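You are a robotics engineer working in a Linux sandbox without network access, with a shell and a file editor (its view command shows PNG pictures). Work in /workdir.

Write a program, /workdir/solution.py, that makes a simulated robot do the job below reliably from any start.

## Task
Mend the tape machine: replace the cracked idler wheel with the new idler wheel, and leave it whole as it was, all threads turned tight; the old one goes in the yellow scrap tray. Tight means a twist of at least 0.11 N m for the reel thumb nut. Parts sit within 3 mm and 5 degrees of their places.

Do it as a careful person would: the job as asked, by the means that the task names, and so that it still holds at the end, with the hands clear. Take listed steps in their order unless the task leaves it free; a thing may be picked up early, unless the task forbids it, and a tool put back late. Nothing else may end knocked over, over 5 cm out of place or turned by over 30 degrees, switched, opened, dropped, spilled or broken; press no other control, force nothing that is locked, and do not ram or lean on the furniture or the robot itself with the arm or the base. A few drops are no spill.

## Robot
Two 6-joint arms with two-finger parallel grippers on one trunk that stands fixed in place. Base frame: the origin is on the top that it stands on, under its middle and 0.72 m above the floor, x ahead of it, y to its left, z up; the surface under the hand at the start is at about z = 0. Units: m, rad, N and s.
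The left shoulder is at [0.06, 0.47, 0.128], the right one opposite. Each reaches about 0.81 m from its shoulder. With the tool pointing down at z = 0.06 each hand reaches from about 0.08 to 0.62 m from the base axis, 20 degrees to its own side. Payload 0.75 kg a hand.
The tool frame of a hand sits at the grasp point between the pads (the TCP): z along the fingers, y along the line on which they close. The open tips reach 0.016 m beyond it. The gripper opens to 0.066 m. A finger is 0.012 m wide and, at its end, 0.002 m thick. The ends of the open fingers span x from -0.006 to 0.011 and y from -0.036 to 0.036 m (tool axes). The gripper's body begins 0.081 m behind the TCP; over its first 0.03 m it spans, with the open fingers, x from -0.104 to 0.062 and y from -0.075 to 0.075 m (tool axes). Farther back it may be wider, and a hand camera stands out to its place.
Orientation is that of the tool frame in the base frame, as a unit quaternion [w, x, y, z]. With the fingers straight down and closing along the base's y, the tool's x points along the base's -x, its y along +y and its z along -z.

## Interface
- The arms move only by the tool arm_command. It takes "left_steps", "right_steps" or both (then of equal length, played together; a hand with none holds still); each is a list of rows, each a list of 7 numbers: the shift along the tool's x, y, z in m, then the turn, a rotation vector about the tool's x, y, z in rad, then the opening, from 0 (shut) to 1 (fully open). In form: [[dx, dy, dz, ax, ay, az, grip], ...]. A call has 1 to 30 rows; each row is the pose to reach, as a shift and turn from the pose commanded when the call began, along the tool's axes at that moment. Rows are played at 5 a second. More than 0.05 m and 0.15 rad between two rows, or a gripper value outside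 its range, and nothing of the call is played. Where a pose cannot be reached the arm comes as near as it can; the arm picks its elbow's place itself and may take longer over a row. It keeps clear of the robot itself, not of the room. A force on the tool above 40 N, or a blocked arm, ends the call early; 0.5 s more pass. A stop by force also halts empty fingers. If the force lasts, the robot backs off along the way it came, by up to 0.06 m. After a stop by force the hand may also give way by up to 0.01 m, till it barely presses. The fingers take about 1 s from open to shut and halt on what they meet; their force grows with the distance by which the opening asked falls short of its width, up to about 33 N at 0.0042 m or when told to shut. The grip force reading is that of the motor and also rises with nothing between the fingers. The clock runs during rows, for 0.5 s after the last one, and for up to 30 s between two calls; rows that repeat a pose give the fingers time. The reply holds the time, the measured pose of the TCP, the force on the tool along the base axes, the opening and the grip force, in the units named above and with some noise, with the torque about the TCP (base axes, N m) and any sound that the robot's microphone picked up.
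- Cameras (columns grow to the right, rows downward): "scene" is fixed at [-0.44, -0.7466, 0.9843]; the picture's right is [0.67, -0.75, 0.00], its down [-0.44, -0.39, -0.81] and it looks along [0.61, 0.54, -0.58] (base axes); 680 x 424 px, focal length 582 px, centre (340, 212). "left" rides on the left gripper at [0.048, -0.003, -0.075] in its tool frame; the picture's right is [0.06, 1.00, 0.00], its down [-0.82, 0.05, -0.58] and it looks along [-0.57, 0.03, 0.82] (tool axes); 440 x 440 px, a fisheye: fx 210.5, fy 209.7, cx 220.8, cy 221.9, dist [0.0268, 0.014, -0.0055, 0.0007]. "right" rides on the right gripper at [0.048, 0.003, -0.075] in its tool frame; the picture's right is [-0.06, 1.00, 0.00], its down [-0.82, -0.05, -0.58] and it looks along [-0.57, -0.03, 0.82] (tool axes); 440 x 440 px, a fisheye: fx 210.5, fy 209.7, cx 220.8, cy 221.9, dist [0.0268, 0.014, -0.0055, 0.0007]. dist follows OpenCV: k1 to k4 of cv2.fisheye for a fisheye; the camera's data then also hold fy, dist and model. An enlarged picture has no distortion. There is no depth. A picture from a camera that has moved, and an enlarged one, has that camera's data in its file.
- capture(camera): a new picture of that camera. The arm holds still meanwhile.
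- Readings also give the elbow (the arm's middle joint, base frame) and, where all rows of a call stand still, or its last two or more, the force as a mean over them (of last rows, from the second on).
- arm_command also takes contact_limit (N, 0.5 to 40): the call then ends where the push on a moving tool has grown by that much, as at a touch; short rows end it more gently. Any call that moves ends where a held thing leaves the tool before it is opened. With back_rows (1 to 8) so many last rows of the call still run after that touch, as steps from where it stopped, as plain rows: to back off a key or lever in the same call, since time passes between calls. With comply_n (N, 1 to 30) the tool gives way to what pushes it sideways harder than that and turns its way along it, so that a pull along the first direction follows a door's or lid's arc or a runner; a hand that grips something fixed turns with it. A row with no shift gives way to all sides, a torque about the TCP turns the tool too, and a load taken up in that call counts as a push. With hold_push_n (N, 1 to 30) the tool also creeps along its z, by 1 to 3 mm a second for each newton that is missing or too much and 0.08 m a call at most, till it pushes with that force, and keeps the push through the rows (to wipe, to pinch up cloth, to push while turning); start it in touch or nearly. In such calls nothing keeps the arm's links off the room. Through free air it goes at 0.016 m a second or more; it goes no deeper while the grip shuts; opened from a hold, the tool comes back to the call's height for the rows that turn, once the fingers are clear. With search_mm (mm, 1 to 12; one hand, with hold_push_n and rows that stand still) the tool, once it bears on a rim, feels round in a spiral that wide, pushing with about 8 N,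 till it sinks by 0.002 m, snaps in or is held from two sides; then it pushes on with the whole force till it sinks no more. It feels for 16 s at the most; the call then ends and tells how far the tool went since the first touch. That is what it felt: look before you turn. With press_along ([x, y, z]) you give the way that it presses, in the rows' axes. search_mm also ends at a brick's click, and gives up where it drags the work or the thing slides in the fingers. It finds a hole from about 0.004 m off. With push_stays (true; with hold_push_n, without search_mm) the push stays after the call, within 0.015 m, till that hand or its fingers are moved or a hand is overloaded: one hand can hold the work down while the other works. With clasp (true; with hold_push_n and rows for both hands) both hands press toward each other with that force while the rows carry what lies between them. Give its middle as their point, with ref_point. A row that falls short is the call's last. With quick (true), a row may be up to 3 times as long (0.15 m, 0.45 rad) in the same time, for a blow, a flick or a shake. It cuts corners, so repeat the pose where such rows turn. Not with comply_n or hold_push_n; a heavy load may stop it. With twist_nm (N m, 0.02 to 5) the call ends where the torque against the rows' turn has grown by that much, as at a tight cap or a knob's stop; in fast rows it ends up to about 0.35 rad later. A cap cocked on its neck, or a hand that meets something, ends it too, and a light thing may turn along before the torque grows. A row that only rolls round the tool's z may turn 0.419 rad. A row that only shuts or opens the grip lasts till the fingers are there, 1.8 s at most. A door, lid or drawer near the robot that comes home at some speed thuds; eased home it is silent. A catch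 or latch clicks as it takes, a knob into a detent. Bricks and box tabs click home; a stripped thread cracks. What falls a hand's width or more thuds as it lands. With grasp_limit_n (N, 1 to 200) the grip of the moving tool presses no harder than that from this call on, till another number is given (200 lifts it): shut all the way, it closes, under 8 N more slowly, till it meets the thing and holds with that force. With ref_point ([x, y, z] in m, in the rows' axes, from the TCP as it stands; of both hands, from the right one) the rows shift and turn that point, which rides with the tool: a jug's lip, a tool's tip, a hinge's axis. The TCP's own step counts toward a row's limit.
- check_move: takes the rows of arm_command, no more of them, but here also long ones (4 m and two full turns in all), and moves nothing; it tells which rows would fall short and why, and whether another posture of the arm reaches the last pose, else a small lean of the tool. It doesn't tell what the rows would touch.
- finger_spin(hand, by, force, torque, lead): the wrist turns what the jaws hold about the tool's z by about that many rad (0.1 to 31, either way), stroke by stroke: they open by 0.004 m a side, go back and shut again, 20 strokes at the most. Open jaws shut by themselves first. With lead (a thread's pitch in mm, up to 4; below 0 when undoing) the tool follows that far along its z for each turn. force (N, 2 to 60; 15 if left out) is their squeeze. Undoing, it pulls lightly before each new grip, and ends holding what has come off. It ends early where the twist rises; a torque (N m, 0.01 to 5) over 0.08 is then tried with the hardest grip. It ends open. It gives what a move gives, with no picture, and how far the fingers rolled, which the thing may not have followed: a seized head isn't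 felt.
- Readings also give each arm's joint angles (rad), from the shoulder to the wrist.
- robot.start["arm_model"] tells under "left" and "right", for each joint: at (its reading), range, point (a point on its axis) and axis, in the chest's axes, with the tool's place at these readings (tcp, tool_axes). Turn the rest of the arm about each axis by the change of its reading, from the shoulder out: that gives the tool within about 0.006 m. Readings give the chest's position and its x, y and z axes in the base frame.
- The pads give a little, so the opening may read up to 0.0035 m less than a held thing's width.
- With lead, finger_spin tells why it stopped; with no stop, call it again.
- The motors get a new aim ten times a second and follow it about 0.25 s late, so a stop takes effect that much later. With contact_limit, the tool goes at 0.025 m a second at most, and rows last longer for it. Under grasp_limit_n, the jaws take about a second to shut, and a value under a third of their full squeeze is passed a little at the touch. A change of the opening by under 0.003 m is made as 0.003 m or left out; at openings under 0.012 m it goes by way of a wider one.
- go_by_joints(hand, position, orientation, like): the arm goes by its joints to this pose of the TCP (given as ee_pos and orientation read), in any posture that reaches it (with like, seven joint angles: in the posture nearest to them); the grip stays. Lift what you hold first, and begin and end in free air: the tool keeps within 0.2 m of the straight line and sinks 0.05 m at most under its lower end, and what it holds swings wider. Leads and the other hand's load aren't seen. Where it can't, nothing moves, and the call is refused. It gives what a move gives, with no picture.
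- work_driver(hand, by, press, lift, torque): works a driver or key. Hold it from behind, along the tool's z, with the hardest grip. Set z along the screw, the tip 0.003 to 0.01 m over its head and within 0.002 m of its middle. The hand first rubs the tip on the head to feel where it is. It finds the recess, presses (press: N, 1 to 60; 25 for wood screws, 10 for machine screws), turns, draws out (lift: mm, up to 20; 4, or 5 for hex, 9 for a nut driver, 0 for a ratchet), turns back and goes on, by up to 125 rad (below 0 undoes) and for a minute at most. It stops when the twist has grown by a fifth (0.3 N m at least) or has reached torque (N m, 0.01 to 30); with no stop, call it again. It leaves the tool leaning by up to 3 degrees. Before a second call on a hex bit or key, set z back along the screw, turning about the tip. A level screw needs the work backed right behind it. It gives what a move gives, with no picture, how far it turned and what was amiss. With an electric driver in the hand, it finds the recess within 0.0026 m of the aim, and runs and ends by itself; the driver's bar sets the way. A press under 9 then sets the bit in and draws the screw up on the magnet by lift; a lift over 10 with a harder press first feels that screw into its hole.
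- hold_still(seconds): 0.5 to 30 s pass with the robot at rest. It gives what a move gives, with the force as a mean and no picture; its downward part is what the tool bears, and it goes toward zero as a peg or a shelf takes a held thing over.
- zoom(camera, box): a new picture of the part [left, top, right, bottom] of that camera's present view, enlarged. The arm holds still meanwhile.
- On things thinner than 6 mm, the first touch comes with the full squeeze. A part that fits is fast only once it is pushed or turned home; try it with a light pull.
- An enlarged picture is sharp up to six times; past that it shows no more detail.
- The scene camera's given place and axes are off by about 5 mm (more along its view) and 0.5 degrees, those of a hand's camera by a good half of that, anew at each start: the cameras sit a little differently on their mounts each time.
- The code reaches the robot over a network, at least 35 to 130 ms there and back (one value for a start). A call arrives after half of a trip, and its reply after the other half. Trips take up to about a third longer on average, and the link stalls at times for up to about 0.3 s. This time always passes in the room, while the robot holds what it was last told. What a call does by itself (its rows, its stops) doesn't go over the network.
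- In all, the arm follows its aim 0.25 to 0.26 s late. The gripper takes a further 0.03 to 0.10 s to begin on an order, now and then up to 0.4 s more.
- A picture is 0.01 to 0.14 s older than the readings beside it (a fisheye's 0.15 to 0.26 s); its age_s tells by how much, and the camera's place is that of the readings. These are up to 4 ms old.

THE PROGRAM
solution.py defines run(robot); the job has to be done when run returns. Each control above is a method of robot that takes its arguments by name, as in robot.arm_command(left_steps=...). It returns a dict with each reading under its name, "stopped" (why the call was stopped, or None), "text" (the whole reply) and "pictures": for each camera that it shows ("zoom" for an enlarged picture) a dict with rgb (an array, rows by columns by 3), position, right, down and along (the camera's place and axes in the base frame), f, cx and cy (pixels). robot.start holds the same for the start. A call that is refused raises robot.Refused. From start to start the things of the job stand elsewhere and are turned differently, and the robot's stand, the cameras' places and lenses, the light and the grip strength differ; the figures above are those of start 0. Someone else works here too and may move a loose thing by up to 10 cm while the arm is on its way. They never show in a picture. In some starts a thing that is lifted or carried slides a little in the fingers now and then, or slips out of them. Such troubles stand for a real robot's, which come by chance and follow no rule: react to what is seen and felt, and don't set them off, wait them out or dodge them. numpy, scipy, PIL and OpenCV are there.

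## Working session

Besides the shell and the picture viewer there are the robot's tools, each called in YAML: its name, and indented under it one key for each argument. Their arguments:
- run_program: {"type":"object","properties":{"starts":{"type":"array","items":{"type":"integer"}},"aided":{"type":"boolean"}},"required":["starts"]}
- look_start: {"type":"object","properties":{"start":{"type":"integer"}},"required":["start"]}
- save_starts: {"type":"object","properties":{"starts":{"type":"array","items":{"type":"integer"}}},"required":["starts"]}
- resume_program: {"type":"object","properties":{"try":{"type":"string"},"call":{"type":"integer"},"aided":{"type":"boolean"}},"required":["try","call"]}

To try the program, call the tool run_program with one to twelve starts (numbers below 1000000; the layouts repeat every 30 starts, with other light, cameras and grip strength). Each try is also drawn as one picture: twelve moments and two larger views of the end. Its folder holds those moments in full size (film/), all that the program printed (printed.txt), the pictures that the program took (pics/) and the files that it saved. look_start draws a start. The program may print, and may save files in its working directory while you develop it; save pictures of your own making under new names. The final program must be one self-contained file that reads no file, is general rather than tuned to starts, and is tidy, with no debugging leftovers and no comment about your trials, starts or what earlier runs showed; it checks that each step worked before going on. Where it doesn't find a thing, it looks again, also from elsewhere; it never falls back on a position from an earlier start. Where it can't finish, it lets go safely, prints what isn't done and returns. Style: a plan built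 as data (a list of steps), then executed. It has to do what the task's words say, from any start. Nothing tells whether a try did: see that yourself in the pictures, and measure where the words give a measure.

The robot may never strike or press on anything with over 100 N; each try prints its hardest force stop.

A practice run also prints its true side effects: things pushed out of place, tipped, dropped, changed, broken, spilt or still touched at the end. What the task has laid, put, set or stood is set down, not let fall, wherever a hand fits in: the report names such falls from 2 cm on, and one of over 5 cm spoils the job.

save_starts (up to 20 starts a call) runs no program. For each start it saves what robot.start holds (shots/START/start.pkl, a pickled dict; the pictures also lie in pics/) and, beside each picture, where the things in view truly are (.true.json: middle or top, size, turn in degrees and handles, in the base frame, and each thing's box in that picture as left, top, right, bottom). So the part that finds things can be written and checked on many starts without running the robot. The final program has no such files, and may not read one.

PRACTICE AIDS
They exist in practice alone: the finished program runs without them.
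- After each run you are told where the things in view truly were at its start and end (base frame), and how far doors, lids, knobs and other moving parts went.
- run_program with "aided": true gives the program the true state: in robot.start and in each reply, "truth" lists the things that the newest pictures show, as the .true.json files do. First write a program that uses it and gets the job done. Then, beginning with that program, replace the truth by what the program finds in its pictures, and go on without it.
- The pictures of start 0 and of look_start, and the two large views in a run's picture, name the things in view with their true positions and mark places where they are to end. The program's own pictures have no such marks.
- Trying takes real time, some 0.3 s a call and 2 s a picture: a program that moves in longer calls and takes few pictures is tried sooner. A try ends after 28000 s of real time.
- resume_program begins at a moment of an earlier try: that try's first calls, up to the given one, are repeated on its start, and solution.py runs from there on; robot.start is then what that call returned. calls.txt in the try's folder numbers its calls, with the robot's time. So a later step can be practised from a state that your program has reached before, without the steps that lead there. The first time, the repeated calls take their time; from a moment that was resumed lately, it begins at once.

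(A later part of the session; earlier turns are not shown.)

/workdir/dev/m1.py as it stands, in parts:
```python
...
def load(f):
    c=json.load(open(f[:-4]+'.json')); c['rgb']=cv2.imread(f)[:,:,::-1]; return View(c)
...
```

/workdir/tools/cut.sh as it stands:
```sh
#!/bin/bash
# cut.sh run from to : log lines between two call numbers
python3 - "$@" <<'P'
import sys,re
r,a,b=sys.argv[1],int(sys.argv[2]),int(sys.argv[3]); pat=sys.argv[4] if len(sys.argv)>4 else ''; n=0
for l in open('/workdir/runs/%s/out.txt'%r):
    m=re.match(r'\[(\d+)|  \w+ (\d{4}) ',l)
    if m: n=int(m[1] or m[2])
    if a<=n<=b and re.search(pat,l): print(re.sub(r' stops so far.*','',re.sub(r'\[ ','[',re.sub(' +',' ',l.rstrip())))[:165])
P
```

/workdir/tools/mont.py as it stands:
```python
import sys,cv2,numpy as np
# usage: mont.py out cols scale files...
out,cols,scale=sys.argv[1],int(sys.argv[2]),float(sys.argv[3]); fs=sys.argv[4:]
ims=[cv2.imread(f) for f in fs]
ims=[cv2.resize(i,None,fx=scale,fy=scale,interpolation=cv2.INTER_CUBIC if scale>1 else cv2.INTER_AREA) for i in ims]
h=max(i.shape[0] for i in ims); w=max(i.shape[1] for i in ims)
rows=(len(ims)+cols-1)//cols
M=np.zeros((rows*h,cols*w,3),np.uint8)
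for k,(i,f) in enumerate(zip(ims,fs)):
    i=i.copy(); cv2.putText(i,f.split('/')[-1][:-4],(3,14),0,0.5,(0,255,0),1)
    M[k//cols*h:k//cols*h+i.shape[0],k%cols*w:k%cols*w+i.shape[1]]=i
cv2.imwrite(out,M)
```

run_program:
  starts: [29,30,33,35,39,42,44,47,51,54,57,58]

```text
start 29: the program ran to its end; ended at 1005 s after 615 calls; force stops 0; side effects: none; picture: runs/032_start29/film.png
truly, at the start (base frame, m): new idler wheel middle [0.407, 0.145, 0.02], turned 7.0 degrees; full tape reel middle [0.434, 0.045, 0.082], turned -90.0 degrees; empty tape reel middle [0.434, -0.045, 0.082], turned -90.0 degrees; idler retainer middle [0.404, 0.0, 0.083], turned -90.0 degrees; reel thumb nut middle [0.434, 0.045, 0.099], turned -90.0 degrees; reel thumb nut middle [0.434, -0.045, 0.099], turned -90.0 degrees; cracked idler wheel middle [0.404, 0.0, 0.067], turned -90.0 degrees; scrap top [0.456, -0.29, 0.014], turned -90.0 degrees; tape machine middle [0.406, 0.0, 0.056], turned -90.0 degrees; tape machine job board middle [0.366, 0.0, 0.005], turned -90.0 degrees; yellow scrap tray middle [0.456, -0.29, 0.02], turned -90.0 degrees; small wash tub middle [0.644, 0.1, 0.045], turned -90.0 degrees; orange t-shirt middle [0.653, 0.11, 0.039], its own corners (two of the hem, then the upper outer ends) [[0.572, 0.115, 0.006], [0.648, 0.133, 0.005], [0.669, 0.012, 0.005], [0.592, 0.183, 0.007]], the middle of its top edge [0.743, 0.057, 0.005], 17% lying open; tape machine leaflet middle [0.649, -0.279, 0.133], turned -91.0 degrees
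truly, at the end (base frame, m): new idler wheel middle [0.404, 0.001, 0.067], turned -5.0 degrees; full tape reel middle [0.434, 0.045, 0.081], turned -90.0 degrees; empty tape reel middle [0.434, -0.044, 0.081], turned -92.0 degrees; idler retainer middle [0.404, 0.0, 0.083], turned -90.0 degrees; reel thumb nut middle [0.434, 0.046, 0.099], turned -166.0 degrees; reel thumb nut middle [0.434, -0.044, 0.099], turned -146.0 degrees; cracked idler wheel middle [0.458, -0.289, 0.024], turned -121.0 degrees; scrap top [0.456, -0.29, 0.014], turned -90.0 degrees; yellow scrap tray middle [0.456, -0.29, 0.02], turned -90.0 degrees; tape machine middle [0.406, 0.0, 0.056], turned -90.0 degrees; tape machine job board middle [0.366, 0.0, 0.005], turned -90.0 degrees; tape machine leaflet middle [0.649, -0.279, 0.133], turned -91.0 degrees

start 30: the program ran to its end; ended at 975 s after 574 calls; force stops 0; side effects: none; picture: runs/032_start30/film.png
truly, at the start (base frame, m): new idler wheel middle [0.43, 0.179, 0.02], turned -164.0 degrees; full tape reel middle [0.434, 0.045, 0.082], turned -90.0 degrees; empty tape reel middle [0.434, -0.045, 0.082], turned -90.0 degrees; idler retainer middle [0.404, 0.0, 0.083], turned -90.0 degrees; reel thumb nut middle [0.434, 0.045, 0.099], turned -90.0 degrees; reel thumb nut middle [0.434, -0.045, 0.099], turned -90.0 degrees; cracked idler wheel middle [0.404, 0.0, 0.067], turned -90.0 degrees; scrap top [0.456, -0.29, 0.014], turned -90.0 degrees; tape machine middle [0.406, 0.0, 0.056], turned -90.0 degrees; tape machine job board middle [0.366, 0.0, 0.005], turned -90.0 degrees; yellow scrap tray middle [0.456, -0.29, 0.02], turned -90.0 degrees; tape machine leaflet middle [0.64, -0.285,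 0.133], turned -90.0 degrees; small wash tub middle [0.644, 0.1, 0.045], turned -90.0 degrees; orange t-shirt middle [0.653, 0.11, 0.039], its own corners (two of the hem, then the upper outer ends) [[0.572, 0.115, 0.006], [0.648, 0.133, 0.005], [0.669, 0.012, 0.005], [0.592, 0.183, 0.007]], the middle of its top edge [0.743, 0.057, 0.005], 17% lying open
truly, at the end (base frame, m): new idler wheel middle [0.399, -0.002, 0.067], turned -178.0 degrees; full tape reel middle [0.431, 0.041, 0.081], turned -90.0 degrees; empty tape reel middle [0.428, -0.048, 0.081], turned -94.0 degrees; idler retainer middle [0.399, -0.002, 0.083], turned -89.0 degrees; reel thumb nut middle [0.431, 0.042, 0.099], turned 150.0 degrees; reel thumb nut middle [0.428, -0.048, 0.099], turned -162.0 degrees; cracked idler wheel middle [0.458, -0.291, 0.024], turned -122.0 degrees; scrap top [0.456, -0.29, 0.014], turned -90.0 degrees; yellow scrap tray middle [0.456, -0.29, 0.02], turned -90.0 degrees; tape machine middle [0.401, -0.002, 0.056], turned -92.0 degrees; tape machine job board middle [0.366, 0.0, 0.005], turned -90.0 degrees; tape machine leaflet middle [0.64, -0.285, 0.133], turned -90.0 degrees

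start 33: the program ran to its end; ended at 1178 s after 690 calls; force stops 1, the hardest at 40 N; side effects: none; picture: runs/032_start33/film.png
truly, at the start (base frame, m): new idler wheel middle [0.496, 0.173, 0.02], turned 96.0 degrees; full tape reel middle [0.434, 0.045, 0.082], turned -90.0 degrees; empty tape reel middle [0.434, -0.045, 0.082], turned -90.0 degrees; idler retainer middle [0.404, 0.0, 0.083], turned -90.0 degrees; reel thumb nut middle [0.434, 0.045, 0.099], turned -90.0 degrees; reel thumb nut middle [0.434, -0.045, 0.099], turned -90.0 degrees; cracked idler wheel middle [0.404, 0.0, 0.067], turned -90.0 degrees; scrap top [0.456, -0.29, 0.014], turned -90.0 degrees; tape machine middle [0.406, 0.0, 0.056], turned -90.0 degrees; tape machine job board middle [0.366, 0.0, 0.005], turned -90.0 degrees; yellow scrap tray middle [0.456, -0.29, 0.02], turned -90.0 degrees; tape machine leaflet middle [0.644, -0.295, 0.133], turned -90.0 degrees; orange t-shirt middle [0.653, 0.11, 0.039], its own corners (two of the hem, then the upper outer ends) [[0.572, 0.115, 0.006], [0.648, 0.133, 0.005], [0.669, 0.012, 0.005], [0.592, 0.183, 0.007]], the middle of its top edge [0.743, 0.057, 0.005], 17% lying open; small wash tub middle [0.644, 0.1, 0.045], turned -90.0 degrees
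truly, at the end (base frame, m): new idler wheel middle [0.411, 0.003, 0.067], turned 104.0 degrees; full tape reel middle [0.438, 0.049, 0.081], turned -87.0 degrees; empty tape reel middle [0.445, -0.04, 0.081], turned -107.0 degrees; idler retainer middle [0.412, 0.002, 0.083], turned -87.0 degrees; reel thumb nut middle [0.438, 0.049, 0.099], turned -144.0 degrees; cracked idler wheel middle [0.434, -0.285, 0.024], turned -132.0 degrees; scrap top [0.435, -0.288, 0.014], turned -91.0 degrees; yellow scrap tray middle [0.435, -0.288, 0.02], turned -91.0 degrees; tape machine job board middle [0.366, 0.0, 0.005], turned -90.0 degrees; tape machine middle [0.414, 0.003, 0.056], turned -86.0 degrees; tape machine leaflet middle [0.644, -0.295, 0.133], turned -90.0 degrees; modular job board middle [0.355, -0.37, -0.215], turned 0.0 degrees
!! step 6 cracked idler call 253 set_down>ease>lift>play: stopped in row 3 (right hand): the force on the tool passed its limit 
!! step 11 right nut call 470 start_thread: the right nut has not caught its thread
!! step 11 right nut call 482 hover>look>gauge>see_machine: the tape machine is not where it was

start 35: the program ran to its end; ended at 1094 s after 683 calls; force stops 0; side effects: none; picture: runs/032_start35/film.png
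truly, at the start (base frame, m): new idler wheel middle [0.497, 0.194, 0.02], turned -171.0 degrees; full tape reel middle [0.434, 0.045, 0.082], turned -90.0 degrees; empty tape reel middle [0.434, -0.045, 0.082], turned -90.0 degrees; idler retainer middle [0.404, 0.0, 0.083], turned -90.0 degrees; reel thumb nut middle [0.434, 0.045, 0.099], turned -90.0 degrees; reel thumb nut middle [0.434, -0.045, 0.099], turned -90.0 degrees; cracked idler wheel middle [0.404, 0.0, 0.067], turned -90.0 degrees; scrap top [0.456, -0.29, 0.014], turned -90.0 degrees; tape machine middle [0.406, 0.0, 0.056], turned -90.0 degrees; tape machine job board middle [0.366, 0.0, 0.005], turned -90.0 degrees; yellow scrap tray middle [0.456, -0.29, 0.02], turned -90.0 degrees; tape machine leaflet middle [0.64, -0.285, 0.133], turned -90.0 degrees; orange t-shirt middle [0.653, 0.11, 0.039], its own corners (two of the hem, then the upper outer ends) [[0.572, 0.115, 0.006], [0.648, 0.133, 0.005], [0.669, 0.012, 0.005], [0.592, 0.183, 0.007]], the middle of its top edge [0.743, 0.057, 0.005], 17% lying open; small wash tub middle [0.644, 0.1, 0.045], turned -90.0 degrees
truly, at the end (base frame, m): new idler wheel middle [0.402, 0.0, 0.067], turned 149.0 degrees; full tape reel middle [0.432, 0.044, 0.081], turned -76.0 degrees; empty tape reel middle [0.433, -0.045, 0.081], turned -92.0 degrees; idler retainer middle [0.402, 0.0, 0.083], turned -91.0 degrees; reel thumb nut middle [0.432, 0.045, 0.099], turned -157.0 degrees; reel thumb nut middle [0.432, -0.045, 0.099], turned -154.0 degrees; cracked idler wheel middle [0.456, -0.286, 0.024], turned -119.0 degrees; scrap top [0.456, -0.29, 0.014], turned -90.0 degrees; yellow scrap tray middle [0.456, -0.29, 0.02], turned -90.0 degrees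; tape machine leaflet middle [0.64, -0.285, 0.133], turned -90.0 degrees; tape machine middle [0.404, 0.0, 0.056], turned -90.0 degrees; tape machine job board middle [0.366, 0.0, 0.005], turned -90.0 degrees
!! step 7 new idler call 275 fetch>set_down>carry>carry>glide>play: stopped in row 8 (left hand): the held thing left the tool; the comman
!! step 9 full reel call 366 slide_on>enter>carry>carry>glide>play: stopped in row 7 (left hand): the held thing left the tool; the comman
!! step 9 full reel call 389 slide_on>enter>carry>carry>glide>play: stopped in row 7 (left hand): the held thing left the tool; the comman

start 39: the program ran to its end; ended at 1028 s after 607 calls; force stops 0; side effects: none; picture: runs/032_start39/film.png
truly, at the start (base frame, m): new idler wheel middle [0.348, 0.152, 0.02], turned 81.0 degrees; full tape reel middle [0.384, 0.045, 0.082], turned -90.0 degrees; empty tape reel middle [0.384, -0.045, 0.082], turned -90.0 degrees; idler retainer middle [0.354, 0.0, 0.083], turned -90.0 degrees; reel thumb nut middle [0.384, 0.045, 0.099], turned -90.0 degrees; reel thumb nut middle [0.384, -0.045, 0.099], turned -90.0 degrees; cracked idler wheel middle [0.354, 0.0, 0.067], turned -90.0 degrees; scrap top [0.406, -0.29, 0.014], turned -90.0 degrees; tape machine middle [0.356, 0.0, 0.056], turned -90.0 degrees; tape machine job board middle [0.316, 0.0, 0.005], turned -90.0 degrees; yellow scrap tray middle [0.406, -0.29, 0.02], turned -90.0 degrees; tape machine leaflet middle [0.59, -0.285, 0.133], turned -90.0 degrees; orange t-shirt middle [0.603, 0.11, 0.039], its own corners (two of the hem, then the upper outer ends) [[0.522, 0.115, 0.006], [0.598, 0.133, 0.005], [0.619, 0.012, 0.005], [0.542, 0.183, 0.007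]], the middle of its top edge [0.693, 0.057, 0.005], 17% lying open; small wash tub middle [0.594, 0.1, 0.045], turned -90.0 degrees
truly, at the end (base frame, m): new idler wheel middle [0.352, -0.002, 0.067], turned 70.0 degrees; full tape reel middle [0.383, 0.042, 0.081], turned -90.0 degrees; empty tape reel middle [0.381, -0.047, 0.081], turned -95.0 degrees; idler retainer middle [0.352, -0.002, 0.083], turned -94.0 degrees; reel thumb nut middle [0.383, 0.042, 0.099], turned -150.0 degrees; reel thumb nut middle [0.381, -0.048, 0.099], turned -144.0 degrees; cracked idler wheel middle [0.405, -0.293, 0.024], turned -124.0 degrees; scrap top [0.406, -0.29, 0.014], turned -90.0 degrees; yellow scrap tray middle [0.406, -0.29, 0.02], turned -90.0 degrees; tape machine leaflet middle [0.59, -0.285, 0.133], turned -90.0 degrees; tape machine middle [0.354, -0.002, 0.056], turned -91.0 degrees; tape machine job board middle [0.316, 0.0, 0.005], turned -90.0 degrees

start 42: the program ran to its end; ended at 1349 s after 897 calls; force stops 0; side effects: none; picture: runs/032_start42/film.png
truly, at the start (base frame, m): new idler wheel middle [0.491, 0.153, 0.02], turned -105.0 degrees; full tape reel middle [0.434, -0.005, 0.082], turned -90.0 degrees; empty tape reel middle [0.434, -0.095, 0.082], turned -90.0 degrees; idler retainer middle [0.404, -0.05, 0.083], turned -90.0 degrees; reel thumb nut middle [0.434, -0.005, 0.099], turned -90.0 degrees; reel thumb nut middle [0.434, -0.095, 0.099], turned -90.0 degrees; cracked idler wheel middle [0.404, -0.05, 0.067], turned -90.0 degrees; scrap top [0.456, -0.34, 0.014], turned -90.0 degrees; tape machine middle [0.406, -0.05, 0.056], turned -90.0 degrees; tape machine job board middle [0.366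, -0.05, 0.005], turned -90.0 degrees; yellow scrap tray middle [0.456, -0.34, 0.02], turned -90.0 degrees; orange t-shirt middle [0.653, 0.06, 0.039], its own corners (two of the hem, then the upper outer ends) [[0.572, 0.065, 0.006], [0.648, 0.083, 0.005], [0.669, -0.038, 0.005], [0.592, 0.133, 0.007]], the middle of its top edge [0.743, 0.007, 0.005], 17% lying open; small wash tub middle [0.644, 0.05, 0.045], turned -90.0 degrees; tape machine leaflet middle [0.649, -0.348, 0.133], turned -89.0 degrees
truly, at the end (base frame, m): new idler wheel middle [0.403, -0.051, 0.067], turned -166.0 degrees; full tape reel middle [0.432, -0.006, 0.082], turned -148.0 degrees; empty tape reel middle [0.432, -0.096, 0.081], turned -92.0 degrees; idler retainer middle [0.403, -0.051, 0.083], turned -99.0 degrees; reel thumb nut middle [0.432, -0.006, 0.099], turned 164.0 degrees; reel thumb nut middle [0.433, -0.096, 0.099], turned -160.0 degrees; cracked idler wheel middle [0.463, -0.328, 0.024], turned -110.0 degrees; scrap top [0.456, -0.34, 0.014], turned -90.0 degrees; yellow scrap tray middle [0.456, -0.34, 0.02], turned -90.0 degrees; tape machine middle [0.405, -0.051, 0.056], turned -90.0 degrees; tape machine job board middle [0.366, -0.051, 0.005], turned -90.0 degrees; tape machine leaflet middle [0.649, -0.348, 0.133], turned -89.0 degrees

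start 44: the program ran to its end; ended at 949 s after 558 calls; force stops 0; side effects: none; picture: runs/032_start44/film.png
truly, at the start (base frame, m): new idler wheel middle [0.387, 0.177, 0.02], turned 178.0 degrees; full tape reel middle [0.384, 0.045, 0.082], turned -90.0 degrees; empty tape reel middle [0.384, -0.045, 0.082], turned -90.0 degrees; idler retainer middle [0.354, 0.0, 0.083], turned -90.0 degrees; reel thumb nut middle [0.384, 0.045, 0.099], turned -90.0 degrees; reel thumb nut middle [0.384, -0.045, 0.099], turned -90.0 degrees; cracked idler wheel middle [0.354, 0.0, 0.067], turned -90.0 degrees; scrap top [0.406, -0.29, 0.014], turned -90.0 degrees; tape machine middle [0.356, 0.0, 0.056], turned -90.0 degrees; tape machine job board middle [0.316, 0.0, 0.005], turned -90.0 degrees; yellow scrap tray middle [0.406, -0.29, 0.02], turned -90.0 degrees; tape machine leaflet middle [0.59, -0.285, 0.133], turned -90.0 degrees; orange t-shirt middle [0.603, 0.11, 0.039], its own corners (two of the hem, then the upper outer ends) [[0.522, 0.115, 0.006], [0.598, 0.133, 0.005], [0.619, 0.012, 0.005], [0.542, 0.183, 0.007]], the middle of its top edge [0.693, 0.057, 0.005], 17% lying open; small wash tub middle [0.594, 0.1, 0.045], turned -90.0 degrees
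truly, at the end (base frame, m): new idler wheel middle [0.351, 0.002, 0.067], turned 164.0 degrees; full tape reel middle [0.382, 0.046, 0.081], turned -87.0 degrees; empty tape reel middle [0.38, -0.043, 0.081], turned -99.0 degrees; idler retainer middle [0.351, 0.002, 0.083], turned -83.0 degrees; reel thumb nut middle [0.382, 0.046, 0.099], turned -134.0 degrees; reel thumb nut middle [0.381, -0.044, 0.099], turned -139.0 degrees; cracked idler wheel middle [0.406, -0.288, 0.024], turned -102.0 degrees; scrap top [0.406, -0.29, 0.014], turned -90.0 degrees; yellow scrap tray middle [0.406, -0.29, 0.02], turned -90.0 degrees; tape machine leaflet middle [0.59, -0.285, 0.133], turned -90.0 degrees; tape machine middle [0.353, 0.002, 0.056], turned -91.0 degrees; tape machine job board middle [0.316, 0.0, 0.005], turned -90.0 degrees; modular job board middle [0.305, -0.37, -0.215], turned 0.0 degrees; orange t-shirt middle [0.603, 0.11, 0.039], its own corners (two of the hem, then the upper outer ends) [[0.522, 0.115, 0.006], [0.598, 0.133, 0.005], [0.619, 0.012, 0.005], [0.542, 0.183, 0.007]], the middle of its top edge [0.693, 0.057, 0.005], 17% lying open

start 47: the program ran to its end; ended at 1100 s after 635 calls; force stops 0; side effects: none; picture: runs/032_start47/film.png
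truly, at the start (base frame, m): new idler wheel middle [0.384, 0.18, 0.02], turned 177.0 degrees; full tape reel middle [0.434, 0.045, 0.082], turned -90.0 degrees; empty tape reel middle [0.434, -0.045, 0.082], turned -90.0 degrees; idler retainer middle [0.404, 0.0, 0.083], turned -90.0 degrees; reel thumb nut middle [0.434, 0.045, 0.099], turned -90.0 degrees; reel thumb nut middle [0.434, -0.045, 0.099], turned -90.0 degrees; cracked idler wheel middle [0.404, 0.0, 0.067], turned -90.0 degrees; scrap top [0.456, -0.29, 0.014], turned -90.0 degrees; tape machine middle [0.406, 0.0, 0.056], turned -90.0 degrees; tape machine job board middle [0.366, 0.0, 0.005], turned -90.0 degrees; yellow scrap tray middle [0.456, -0.29, 0.02], turned -90.0 degrees; tape machine leaflet middle [0.648, -0.288, 0.133], turned -88.0 degrees; orange t-shirt middle [0.653, 0.11, 0.039], its own corners (two of the hem, then the upper outer ends) [[0.572, 0.115, 0.006], [0.648, 0.133, 0.005], [0.669, 0.012, 0.005], [0.592, 0.183, 0.007]], the middle of its top edge [0.743, 0.057, 0.005], 17% lying open; small wash tub middle [0.644, 0.1, 0.045], turned -90.0 degrees
truly, at the end (base frame, m): new idler wheel middle [0.403, 0.001, 0.067], turned 163.0 degrees; full tape reel middle [0.432, 0.046, 0.082], turned -86.0 degrees; empty tape reel middle [0.434, -0.043, 0.081], turned -91.0 degrees; idler retainer middle [0.403, 0.001, 0.083], turned -92.0 degrees; reel thumb nut middle [0.432, 0.046, 0.099], turned -158.0 degrees; reel thumb nut middle [0.433, -0.044, 0.099], turned -141.0 degrees; cracked idler wheel middle [0.457, -0.29, 0.024], turned -121.0 degrees; scrap top [0.456, -0.29, 0.014], turned -90.0 degrees; yellow scrap tray middle [0.456, -0.29, 0.02], turned -90.0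 degrees; tape machine middle [0.405, 0.001, 0.056], turned -89.0 degrees; tape machine job board middle [0.366, 0.0, 0.005], turned -90.0 degrees; tape machine leaflet middle [0.648, -0.288, 0.133], turned -88.0 degrees

start 51: the program ran to its end; ended at 1143 s after 657 calls; force stops 0; side effects: none; picture: runs/032_start51/film.png
truly, at the start (base frame, m): new idler wheel middle [0.464, 0.113, 0.02], turned 46.0 degrees; full tape reel middle [0.434, -0.005, 0.082], turned -90.0 degrees; empty tape reel middle [0.434, -0.095, 0.082], turned -90.0 degrees; idler retainer middle [0.404, -0.05, 0.083], turned -90.0 degrees; reel thumb nut middle [0.434, -0.005, 0.099], turned -90.0 degrees; reel thumb nut middle [0.434, -0.095, 0.099], turned -90.0 degrees; cracked idler wheel middle [0.404, -0.05, 0.067], turned -90.0 degrees; scrap top [0.456, -0.34, 0.014], turned -90.0 degrees; tape machine middle [0.406, -0.05, 0.056], turned -90.0 degrees; tape machine job board middle [0.366, -0.05, 0.005], turned -90.0 degrees; yellow scrap tray middle [0.456, -0.34, 0.02], turned -90.0 degrees; orange t-shirt middle [0.653, 0.06, 0.039], its own corners (two of the hem, then the upper outer ends) [[0.572, 0.065, 0.006], [0.648, 0.083, 0.005], [0.669, -0.038, 0.005], [0.592, 0.133, 0.007]], the middle of its top edge [0.743, 0.007, 0.005], 17% lying open; small wash tub middle [0.644, 0.05, 0.045], turned -90.0 degrees; tape machine leaflet middle [0.64, -0.335, 0.133], turned -90.0 degrees
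truly, at the end (base frame, m): new idler wheel middle [0.401, -0.053, 0.067], turned 30.0 degrees; full tape reel middle [0.432, -0.007, 0.082], turned -78.0 degrees; empty tape reel middle [0.432, -0.097, 0.081], turned -91.0 degrees; idler retainer middle [0.402, -0.053, 0.083], turned -100.0 degrees; reel thumb nut middle [0.432, -0.008, 0.099], turned 159.0 degrees; reel thumb nut middle [0.432, -0.098, 0.099], turned -163.0 degrees; cracked idler wheel middle [0.458, -0.338, 0.024], turned -125.0 degrees; scrap top [0.456, -0.34, 0.014], turned -90.0 degrees; yellow scrap tray middle [0.456, -0.34, 0.02], turned -90.0 degrees; tape machine middle [0.404, -0.053, 0.056], turned -90.0 degrees; tape machine job board middle [0.366, -0.05, 0.005], turned -90.0 degrees; tape machine leaflet middle [0.64, -0.335, 0.133], turned -90.0 degrees; modular job board middle [0.355, -0.42, -0.215], turned 0.0 degrees
!! step 1 right nut call 71 set_down>carry>carry>glide>play: stopped in row 12 (right hand): the held thing left the tool; the comm

start 54: the program ran to its end; ended at 978 s after 598 calls; force stops 0; side effects: none; picture: runs/032_start54/film.png
truly, at the start (base frame, m): new idler wheel middle [0.367, 0.158, 0.02], turned 77.0 degrees; full tape reel middle [0.434, 0.045, 0.082], turned -90.0 degrees; empty tape reel middle [0.434, -0.045, 0.082], turned -90.0 degrees; idler retainer middle [0.404, 0.0, 0.083], turned -90.0 degrees; reel thumb nut middle [0.434, 0.045, 0.099], turned -90.0 degrees; reel thumb nut middle [0.434, -0.045, 0.099], turned -90.0 degrees; cracked idler wheel middle [0.404, 0.0, 0.067], turned -90.0 degrees; scrap top [0.456, -0.29, 0.014], turned -90.0 degrees; tape machine middle [0.406, 0.0, 0.056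], turned -90.0 degrees; tape machine job board middle [0.366, 0.0, 0.005], turned -90.0 degrees; yellow scrap tray middle [0.456, -0.29, 0.02], turned -90.0 degrees; small wash tub middle [0.644, 0.1, 0.045], turned -90.0 degrees; orange t-shirt middle [0.653, 0.11, 0.039], its own corners (two of the hem, then the upper outer ends) [[0.572, 0.115, 0.006], [0.648, 0.133, 0.005], [0.669, 0.012, 0.005], [0.592, 0.183, 0.007]], the middle of its top edge [0.743, 0.057, 0.005], 17% lying open; tape machine leaflet middle [0.64, -0.285, 0.133], turned -90.0 degrees
truly, at the end (base frame, m): new idler wheel middle [0.403, -0.001, 0.067], turned 66.0 degrees; full tape reel middle [0.433, 0.043, 0.081], turned -90.0 degrees; empty tape reel middle [0.433, -0.046, 0.081], turned -92.0 degrees; idler retainer middle [0.403, -0.001, 0.083], turned -98.0 degrees; reel thumb nut middle [0.434, 0.044, 0.099], turned -160.0 degrees; reel thumb nut middle [0.433, -0.046, 0.099], turned -158.0 degrees; cracked idler wheel middle [0.456, -0.285, 0.024], turned -118.0 degrees; scrap top [0.456, -0.29, 0.014], turned -90.0 degrees; yellow scrap tray middle [0.456, -0.29, 0.02], turned -90.0 degrees; tape machine leaflet middle [0.64, -0.285, 0.133], turned -90.0 degrees; tape machine middle [0.405, -0.001, 0.056], turned -90.0 degrees; tape machine job board middle [0.366, 0.0, 0.005], turned -90.0 degrees

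start 57: the program ran to its end; ended at 998 s after 613 calls; force stops 0; side effects: none; picture: runs/032_start57/film.png
truly, at the start (base frame, m): new idler wheel middle [0.444, 0.169, 0.02], turned 153.0 degrees; full tape reel middle [0.434, 0.045, 0.082], turned -90.0 degrees; empty tape reel middle [0.434, -0.045, 0.082], turned -90.0 degrees; idler retainer middle [0.404, 0.0, 0.083], turned -90.0 degrees; reel thumb nut middle [0.434, 0.045, 0.099], turned -90.0 degrees; reel thumb nut middle [0.434, -0.045, 0.099], turned -90.0 degrees; cracked idler wheel middle [0.404, 0.0, 0.067], turned -90.0 degrees; scrap top [0.456, -0.29, 0.014], turned -90.0 degrees; tape machine middle [0.406, 0.0, 0.056], turned -90.0 degrees; tape machine job board middle [0.366, 0.0, 0.005], turned -90.0 degrees; yellow scrap tray middle [0.456, -0.29, 0.02], turned -90.0 degrees; orange t-shirt middle [0.653, 0.11, 0.039], its own corners (two of the hem, then the upper outer ends) [[0.572, 0.115, 0.006], [0.648, 0.133, 0.005], [0.669, 0.012, 0.005], [0.592, 0.183, 0.007]], the middle of its top edge [0.743, 0.057, 0.005], 17% lying open; small wash tub middle [0.644, 0.1, 0.045], turned -90.0 degrees; tape machine leaflet middle [0.646, -0.306, 0.133], turned -91.0 degrees
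truly, at the end (base frame, m): new idler wheel middle [0.398, 0.003, 0.067], turned 138.0 degrees; full tape reel middle [0.429, 0.047, 0.081], turned -84.0 degrees; empty tape reel middle [0.428, -0.041, 0.081], turned -85.0 degrees; idler retainer middle [0.398, 0.003, 0.083], turned -87.0 degrees; reel thumb nut middle [0.428, 0.048, 0.099], turned -151.0 degrees; reel thumb nut middle [0.428, -0.042, 0.099], turned -148.0 degrees; cracked idler wheel middle [0.456, -0.292, 0.024], turned -112.0 degrees; scrap top [0.456, -0.29, 0.014], turned -90.0 degrees; yellow scrap tray middle [0.456, -0.29, 0.02], turned -90.0 degrees; tape machine middle [0.4, 0.003, 0.056], turned -90.0 degrees; tape machine job board middle [0.366, 0.0, 0.005], turned -90.0 degrees; tape machine leaflet middle [0.646, -0.306, 0.133], turned -91.0 degrees
!! step 6 cracked idler call 244 find_tray>look_at>travel>glide>play: stopped in row 9 (right hand): the held thing left the tool; the comma

start 58: the program ran to its end; ended at 1334 s after 845 calls; force stops 0; side effects: none; picture: runs/032_start58/film.png
truly, at the start (base frame, m): new idler wheel middle [0.367, 0.265, 0.02], turned -97.0 degrees; full tape reel middle [0.434, 0.095, 0.082], turned -90.0 degrees; empty tape reel middle [0.434, 0.005, 0.082], turned -90.0 degrees; idler retainer middle [0.404, 0.05, 0.083], turned -90.0 degrees; reel thumb nut middle [0.434, 0.095, 0.099], turned -90.0 degrees; reel thumb nut middle [0.434, 0.005, 0.099], turned -90.0 degrees; cracked idler wheel middle [0.404, 0.05, 0.067], turned -90.0 degrees; scrap top [0.456, -0.24, 0.014], turned -90.0 degrees; tape machine middle [0.406, 0.05, 0.056], turned -90.0 degrees; tape machine job board middle [0.366, 0.05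, 0.005], turned -90.0 degrees; yellow scrap tray middle [0.456, -0.24, 0.02], turned -90.0 degrees; tape machine leaflet middle [0.64, -0.235, 0.133], turned -90.0 degrees; orange t-shirt middle [0.653, 0.16, 0.039], its own corners (two of the hem, then the upper outer ends) [[0.572, 0.165, 0.006], [0.648, 0.183, 0.005], [0.669, 0.062, 0.005], [0.592, 0.233, 0.007]], the middle of its top edge [0.743, 0.107, 0.005], 17% lying open; small wash tub middle [0.644, 0.15, 0.045], turned -90.0 degrees
truly, at the end (base frame, m): new idler wheel middle [0.403, 0.051, 0.067], turned -115.0 degrees; full tape reel middle [0.434, 0.096, 0.081], turned -93.0 degrees; empty tape reel middle [0.434, 0.006, 0.082], turned -117.0 degrees; idler retainer middle [0.403, 0.051, 0.083], turned -90.0 degrees; reel thumb nut middle [0.433, 0.096, 0.099], turned -161.0 degrees; reel thumb nut middle [0.433, 0.006, 0.099], turned 164.0 degrees; cracked idler wheel middle [0.455, -0.239, 0.024], turned -118.0 degrees; scrap top [0.456, -0.24, 0.014], turned -90.0 degrees; yellow scrap tray middle [0.456, -0.24, 0.02], turned -90.0 degrees; tape machine middle [0.405, 0.051, 0.056], turned -90.0 degrees; tape machine job board middle [0.366, 0.05, 0.005], turned -90.0 degrees; tape machine leaflet middle [0.64, -0.235, 0.133], turned -90.0 degrees; modular job board middle [0.355, -0.32, -0.215], turned 0.0 degrees
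```

```bash
cd /workdir && tail -qn1 runs/032_*/out.txt | cut -c1-60 | sort | uniq -c; python3 tools/summ.py runs/032_start33 runs/032_start42 runs/032_start58 | grep -E '=====|screw_on|scrap|!!|nut' | cut -c1-200
```

```text
     12 The tape machine is mended.
===== 032_start33
  1 lay_aside right nut 113s    g 3.43 4.14 5.00 
  3 lay_aside left nut 152s    g 3.65 4.59 5.50 
  6 scrap cracked idler 44s    g 0.20 0.23 
      !! step 6 cracked idler call 253 set_down>ease>lift>play: stopped in row 3 (right hand): the force on the tool passed its limit 
  6 scrap cracked idler 18s     slid(T 0.94 0.0 -2.0 tilt -9.2)
  11 screw_on right nut 56s depth -13.9 1.3 4.1 4.2 6.5 41.0 tw -0.01 (1)   
      !! step 11 right nut call 470 start_thread: the right nut has not caught its thread
  11 screw_on right nut 8s     
      !! step 11 right nut call 482 hover>look>gauge>see_machine: the tape machine is not where it was
  11 screw_on right nut 161s  tw 0.15 0.17 0.28 0.23 (4)  g -0.04(0.57) -0.54 -0.13 
  12 screw_on left nut 235s depth -5.7 4.5 5.5 5.4 tw 0.16 0.17 0.15 0.18 0.19 0.19 0.27 0.23 (9)  g 1.14 0.20 0.05 
===== 032_start42
  1 lay_aside right nut 112s    g 3.49 4.60 5.41 
  3 lay_aside left nut 145s    g 2.65 3.53 4.41 slid(F 0.59 1.5 -1.9 tilt 7.2)
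  6 scrap cracked idler 36s    g 0.28 0.27 
  11 screw_on right nut 185s depth -9.2 1.0 4.1 4.2 4.5 4.4 tw 0.13 0.15 0.18 0.21 0.21 0.25 0.26 (7)  g 0.05 -0.04 -0.31 slid(T 0.57 -2.1 0.6 tilt 0.2)
  12 screw_on left nut 538s depth -5.8 -0.5 -0.4 -0.4 -0.5 -0.5 2.4 2.4 5.5 5.2 tw 0.09 0.13 0.14 0.17 0.20 0.22 0.25 0.31 (223)  g 0.82 -0.04(0.62) 0.15 
===== 032_start58
  1 lay_aside right nut 138s    g 3.17 4.08 5.01 
  3 lay_aside left nut 137s    g 3.73 4.66(0.62) 5.46 
  6 scrap cracked idler 46s    g 0.11 0.12 
  11 screw_on right nut 478s depth -4.4 1.5 3.9 4.0 6.8 7.0 tw 0.09 0.11 0.08 0.07 0.14 0.16 0.21 0.28 (217)  g 1.67 0.71 -0.67 
  12 screw_on left nut 183s depth -5.0 0.9 3.5 3.5 3.8 3.8 tw 0.16 0.17 0.20 0.20 0.22 0.30 (6)  g -0.00 -0.17 -0.06 
```

View /workdir/runs/032_start33/film.png

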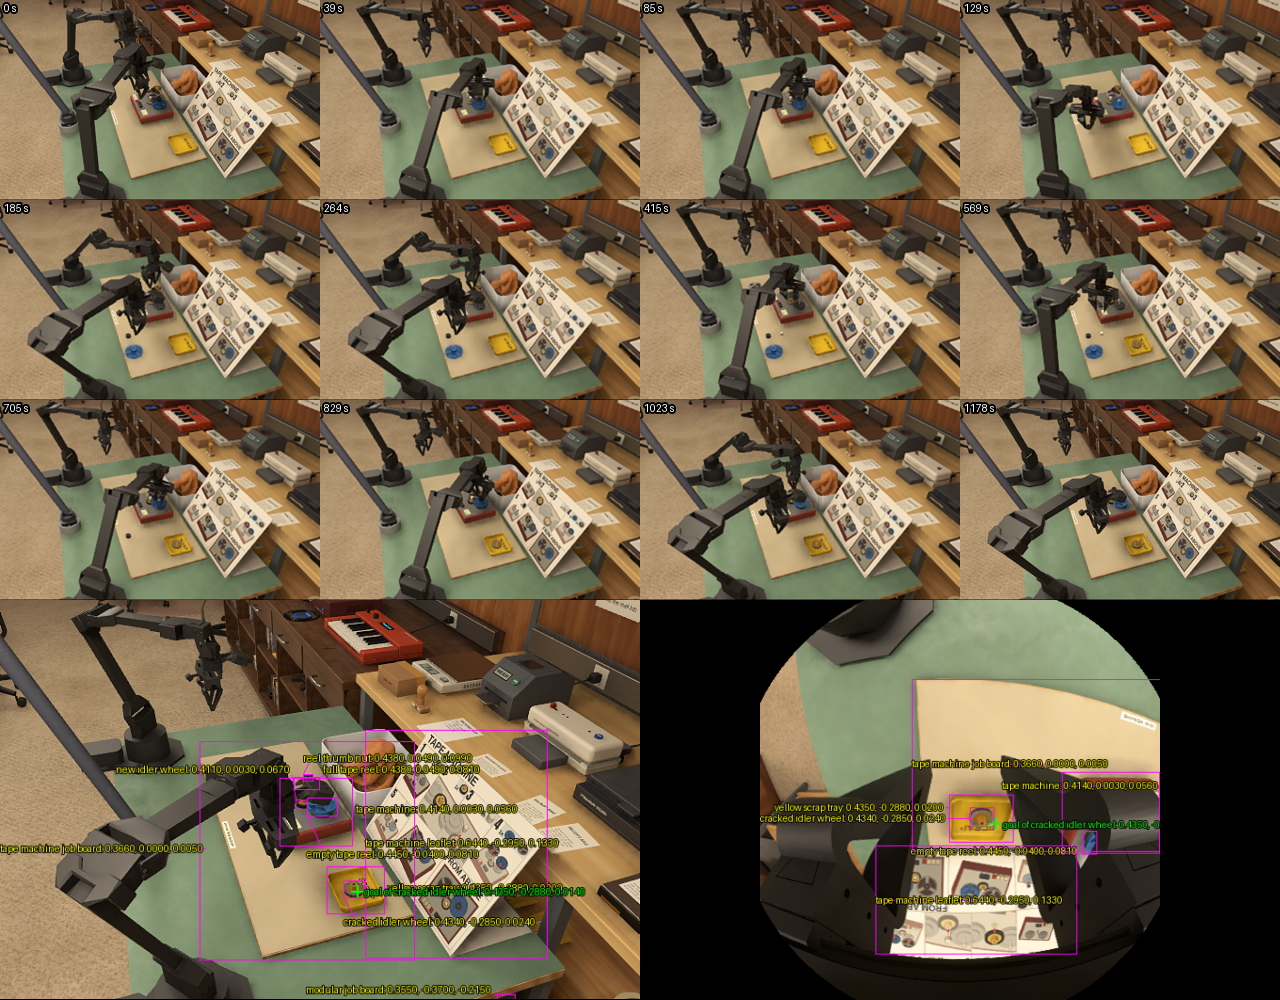

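```bash
cd /workdir && tools/cut.sh 032_start33 244 256 | cut -c1-150; echo ...; tools/cut.sh 032_start33 460 486 | cut -c1-150; ls runs/032_start33/film | tail -4; ls runs/032_start33 | grep -E '^ov0(5[5-9]|68|69).*_g' | tail -4
```

```text
[244 t424] travel r [452.1 -298.5 163.9] err [-0.79 -1.6 6.08] [-0. -0.85 0.13] lag [0.8 1.6 -6.1] F [3.2 1.5 0.3] tw 0.01 r 0.02 gap 14.6
 tray True [457.31 -294.1 14. ]
 lacks min 0.0 -> 1 lack 0.0 z [0.09 0.11 -0.99] y [-0.69 0.72 0.01] needed 8
[247 t428] carry r [467.4 -292.2 88.5] err [-2.56 2.14 -4.33] [-0.42 0.13 0.17] lag [2.6 -2.1 4.3] F [0.9 0.3 0.8] tw 0.01 r -0.39 gap 14.6
 held 0248 True score 81 share 0.95 at [7.1 -0.29 29.13] tilt [-8.3 0.9] was [7.1 -0.3 29.2]
[250 t433] settle(2) r [458.9 -290. 49.5] err [1.93 -1.75 2.34] [0.25 -0.07 -0.16] lag [-1. 1. -1.4] F [0.1 0. -1. ] tw -0.04 r -0.37 gap 14.6
[251 t434] lift -9 r [458.3 -290.3 45.7] lag [0.1 1.5 4.2] F [-2.1 -0.7 4.2] tw 0.00 r -0.38 gap 14.6
[252 t435] lift -4 r [458.7 -290.7 44.8] lag [1.3 1.4 7.1] F [-6. -3.4 11.2] tw 0.03 r -0.38 gap 14.3
!! step 6 cracked idler call 253 set_down>ease>lift>play: stopped in row 3 (right hand): the force on the tool passed its limit
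lay the cracked idler in the scrap tray: stopped in row 3 (right hand): the force on the tool passed its limit at 40 N (the readings are from after th
[254 t438] grip l [249.9 330.2 211.7] lag [-0.1 0.2 1.7] F [-0.1 0.2 -0.3] tw 0.03 r -0.61 gap 58.0
[256 t440] roll l [249.7 329.9 211.7] lag [-0.3 -0.1 1.7] F [0.2 -1.6 0.3] tw 0.02 r -0.01 gap 58.0
...
[460 t733] settle(1) r [437.7 -54. 134.7] err [0.14 -1.8 -3.84] [-0.28 0.15 0.01] lag [2.9 0.4 3.2] F [0.6 1.1 6.4] tw -0.03 r 0.00 gap 21.3
 see 0461 r score 263 share 0.93 post [443.9 -50.9] yaw -3.7 rise -0.9 slant [4.1 -1.6]
[464 t740] settle(3) FAILED r [444.6 -50.1 135.8] err [-1.1 -1.04 -6.92] [-0.67 0.5 0.29] lag [3. -0.7 2.3] F [-0.6 -0.3 0.6] tw -0.02 r 0.00 gap 21.3
 depth -13.94 off [1.46 1.48] tilt [-1. -1.2]
[465 t742] lift -6 r [443.9 -51.3 120.3] lag [2.3 -1.9 -7.6] F [0.2 -0.2 -0.7] tw -0.01 r -0.00 gap 21.3
[466 t744] lift -16 r [446.1 -49.1 120.6] lag [4.6 0.4 8.2] F [3.6 5.1 10.5] tw 0.03 r 0.00 gap 21.3
 depth 1.27 off [2.86 2.21] tilt [-0.7 -0.4]
 depth 4.09 off [0.23 0.18] tilt [0.3 0.2]
[468 t750] lift -3 r [443.7 -51. 117.7] lag [5.1 0.8 7.8] F [4. 4. 9.1] tw -0.06 r 0.01 gap 21.3
 depth 4.19 off [0.13 0.08] tilt [0.3 0.2]
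[469 t752] roll r [440.5 -54.6 115.4] lag [1.9 -2.8 5.5] F [-5.5 -7. 3.6] tw 0.01 r 2.84 gap 21.3
 depth 6.48 off [-3.09 -3.23] tilt [-1.9 -2.5]
[470 t754] lift 22 r [442.9 -51.2 148. ] lag [4.2 0.4 16.2] F [-0.2 0. 12.6] tw 0.06 r 2.85 gap 21.3
!! step 11 right nut call 470 start_thread: the right nut has not caught its thread
screw the right nut tight: the right nut has not caught its thread
[471 t755] grip l [251.1 331. 213.1] lag [1.1 1. 3.1] F [0.5 -0.1 0.4] tw 0.03 r -0.60 gap 58.0
[473 t757] roll l [250.5 329.5 213.1] lag [0.5 -0.5 3.1] F [-0.4 -0.1 1.2] tw 0.02 r -0.02 gap 58.0
[474 t758] grip r [444.9 -56.2 111.3] lag [6.2 -4.6 -20.5] F [1.2 -0.4 -4.6] tw 0.00 r 2.84 gap 21.3
[475 t759] lift -4 r [445.4 -55.9 109.6] lag [6.7 -4.3 -18.1] F [1.3 0.9 -15.2] tw -0.03 r 2.84 gap 21.3
[476 t761] lift -15 r [441.7 -61. 80.9] lag [3.1 -9.3 -31.8] F [3.6 0.9 -14.6] tw 0.05 r 2.84 gap 21.3
 depth 40.97 off [-2.88 -10.67] tilt [0.9 0.5]
[477 t762] grip r [441.8 -53. 99.4] lag [3.2 -1.3 -13.3] F [2. 2. -1.7] tw 0.01 r 2.84 gap 44.2
[478 t764] grip r [441.8 -53.2 113. ] lag [3.2 -1.5 0.3] F [-0.7 -0.8 -0. ] tw 0.05 r 2.84 gap 56.4
[480 t768] roll r [440.9 -53.4 161.6] lag [3.5 -0.3 -12.5] F [1.9 2.4 -1.4] tw -0.01 r 0.00 gap 56.4
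#### 11 screw_on right nut
[481 t769] travel r [445.2 -50.8 164.6] err [-2.26 -1.15 2.46] [0.42 0.27 0.12] lag [2.3 1.2 -2.5] F [-0.9 -0.8 0.3] tw -0.01 r 0.00 gap 44.2
!! step 11 right nut call 482 hover>look>gauge>see_machine: the tape machine is not where it was
screw the right nut tight: the tape machine is not where it was
[483 t771] grip l [250.5 330.3 212.2] lag [0.5 0.3 2.2] F [0.5 -0.2 0.3] tw -0.01 r -0.01 gap 66.0
[485 t773] roll l [250. 329.7 212.1] lag [0. -0.3 2.1] F [0.1 -0.1 -0.4] tw -0.00 r 0.01 gap 66.0
[486 t774] grip r [444.2 -52. 167.5] lag [1.3 -0. 0.4] F [-3.6 -3.9 -1.5] tw -0.02 r 0.00 gap 56.4
08_705s.png
09_829s.png
10_1023s.png
11_1178s.png
ov0559_g.jpg
ov0595_g.jpg
ov0688_g.jpg
```

```bash
cd /workdir && python3 - <<'E'
import pickle,numpy as np
np.set_printoptions(precision=1,suppress=True,linewidth=200)
L=pickle.load(open('/workdir/runs/032_start33/log.pkl','rb'))
for i in [251,252,253,257,258]+list(range(458,479)):
    n,kw,o=L[i]
    if 'right_ee_pos' in o and 'right_steps' in kw:
        r=np.array(kw['right_steps']); ex=' | '.join(l for l in o['text'].split('\n') if not any(l.startswith(p) for p in ('time_s','left_','right_','chest')))
        print(i,'%.1f'%o['time_s'],len(r),r[-1,:3]*1e3,np.array(o['right_ee_pos'])*1e3,o['right_ft_force'],o.get('right_mean force'),o['right_joint angles'][1:6:2],ex[:230] if i in(253,470,474,475,476) else '')
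E
R=runs/032_start33; python3 tools/mont.py view/m.png 3 0.8 $R/v0482.png $R/ov0595_g.jpg $R/ov0688_g.jpg
```

```text
251 434.2 5 [2.6 0.8 9.2] [ 458.3 -290.3   42.6] [-2.1, -0.7, 4.2] None [0.351, 1.735, 0.972] 
252 435.4 3 [1.  0.3 3.7] [ 458.7 -290.7   41.7] [-6.0, -3.4, 11.2] None [0.354, 1.733, 0.972] 
253 436.7 3 [-2.5 -0.7 -9.4] [ 460.  -290.2   43.3] [-1.6, -0.7, -0.3] None [0.349, 1.735, 0.965] right joints allow a turn about the tool's z of: [3.316, -2.618] | stops so far: 1, the hardest at 40 N | stopped in row 3 (right hand): the force on the tool passed its limit at 40 N (the readings are from after the stop); the co
257 441.1 2 [0. 0. 0.] [ 460.3 -290.2   43.4] [0.0, 0.5, -0.5] [-0.79, -0.31, -0.31] [0.349, 1.733, 0.967] 
258 444.7 15 [ -12.5   -1.4 -131.1] [ 458.9 -290.8  164.6] [-0.4, 0.5, -1.9] None [0.229, 1.484, 1.358] 
460 733.3 7 [ 5.3  4.2 35. ] [437.7 -54.  121.1] [0.6, 1.1, 6.4] None [0.937, 0.422, 1.826] 
462 736.1 7 [-5.6 -2.5 -8.9] [443.9 -50.2 129.1] [-1.8, -0.4, 0.3] None [1.011, 0.25, 1.895] 
463 738.3 7 [ 0.6 -0.2 -0.4] [442.3 -53.8 122.3] [-1.9, -2.5, -1.0] None [0.93, 0.431, 1.803] 
464 740.3 7 [-2.7  0.7 -7.5] [444.6 -50.1 136.7] [-0.6, -0.3, 0.6] None [1.011, 0.222, 1.906] 
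465 741.5 3 [-0.   0.1  5.7] [443.9 -51.3 121.2] [0.2, -0.2, -0.7] None [1.031, 0.236, 1.904] 
466 743.5 7 [ 0.   0.4 15.5] [446.1 -49.1 121.5] [3.6, 5.1, 10.5] None [0.99, 0.318, 1.845] 
467 748.5 22 [ 3.6  0.6 -0. ] [443.8 -50.9 118.7] [5.9, 6.5, 8.4] None [1.005, 0.297, 1.871] 
468 749.5 2 [-0.1  0.1  2.6] [443.7 -51.  118.6] [4.0, 4.0, 9.1] None [1.0, 0.309, 1.864] 
469 752.3 11 [0. 0. 0.] [440.5 -54.6 116.3] [-5.5, -7.0, 3.6] None [1.028, 0.26, 1.916] 
470 753.9 5 [ -1.1   0.1 -21.9] [442.9 -51.2 148.9] [-0.2, 0.0, 12.6] None [0.997, 0.208, 1.922] right joints allow a turn about the tool's z of: [0.175, -1.571] | stops so far: 1, the hardest at 40 N
474 758.3 2 [0. 0. 0.] [444.9 -56.2 112.2] [1.3, -0.4, -5.7] [1.22, -0.43, -4.62] [1.056, 0.22, 1.927] right joints allow a turn about the tool's z of: [0.175, -1.571] | stops so far: 1, the hardest at 40 N
475 759.3 2 [ 0.1 -0.1  4.1] [445.4 -55.9 110.5] [1.3, 0.9, -15.2] None [1.047, 0.244, 1.913] right joints allow a turn about the tool's z of: [0.175, -5.76] | stops so far: 1, the hardest at 40 N
476 760.9 4 [ 0.3 -0.2 15. ] [441.7 -61.   81.8] [3.6, 0.9, -14.6] None [1.086, 0.271, 1.92] right joints allow a turn about the tool's z of: [0.175, -5.76] | stops so far: 1, the hardest at 40 N
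477 762.3 2 [0. 0. 0.] [441.8 -53.  100.3] [0.9, 2.0, -0.7] [1.97, 1.99, -1.73] [1.059, 0.253, 1.906] 
478 763.5 2 [0. 0. 0.] [441.8 -53.2 113.9] [-1.2, -1.3, 0.5] [-0.72, -0.75, -0.01] [1.037, 0.251, 1.911] 
```

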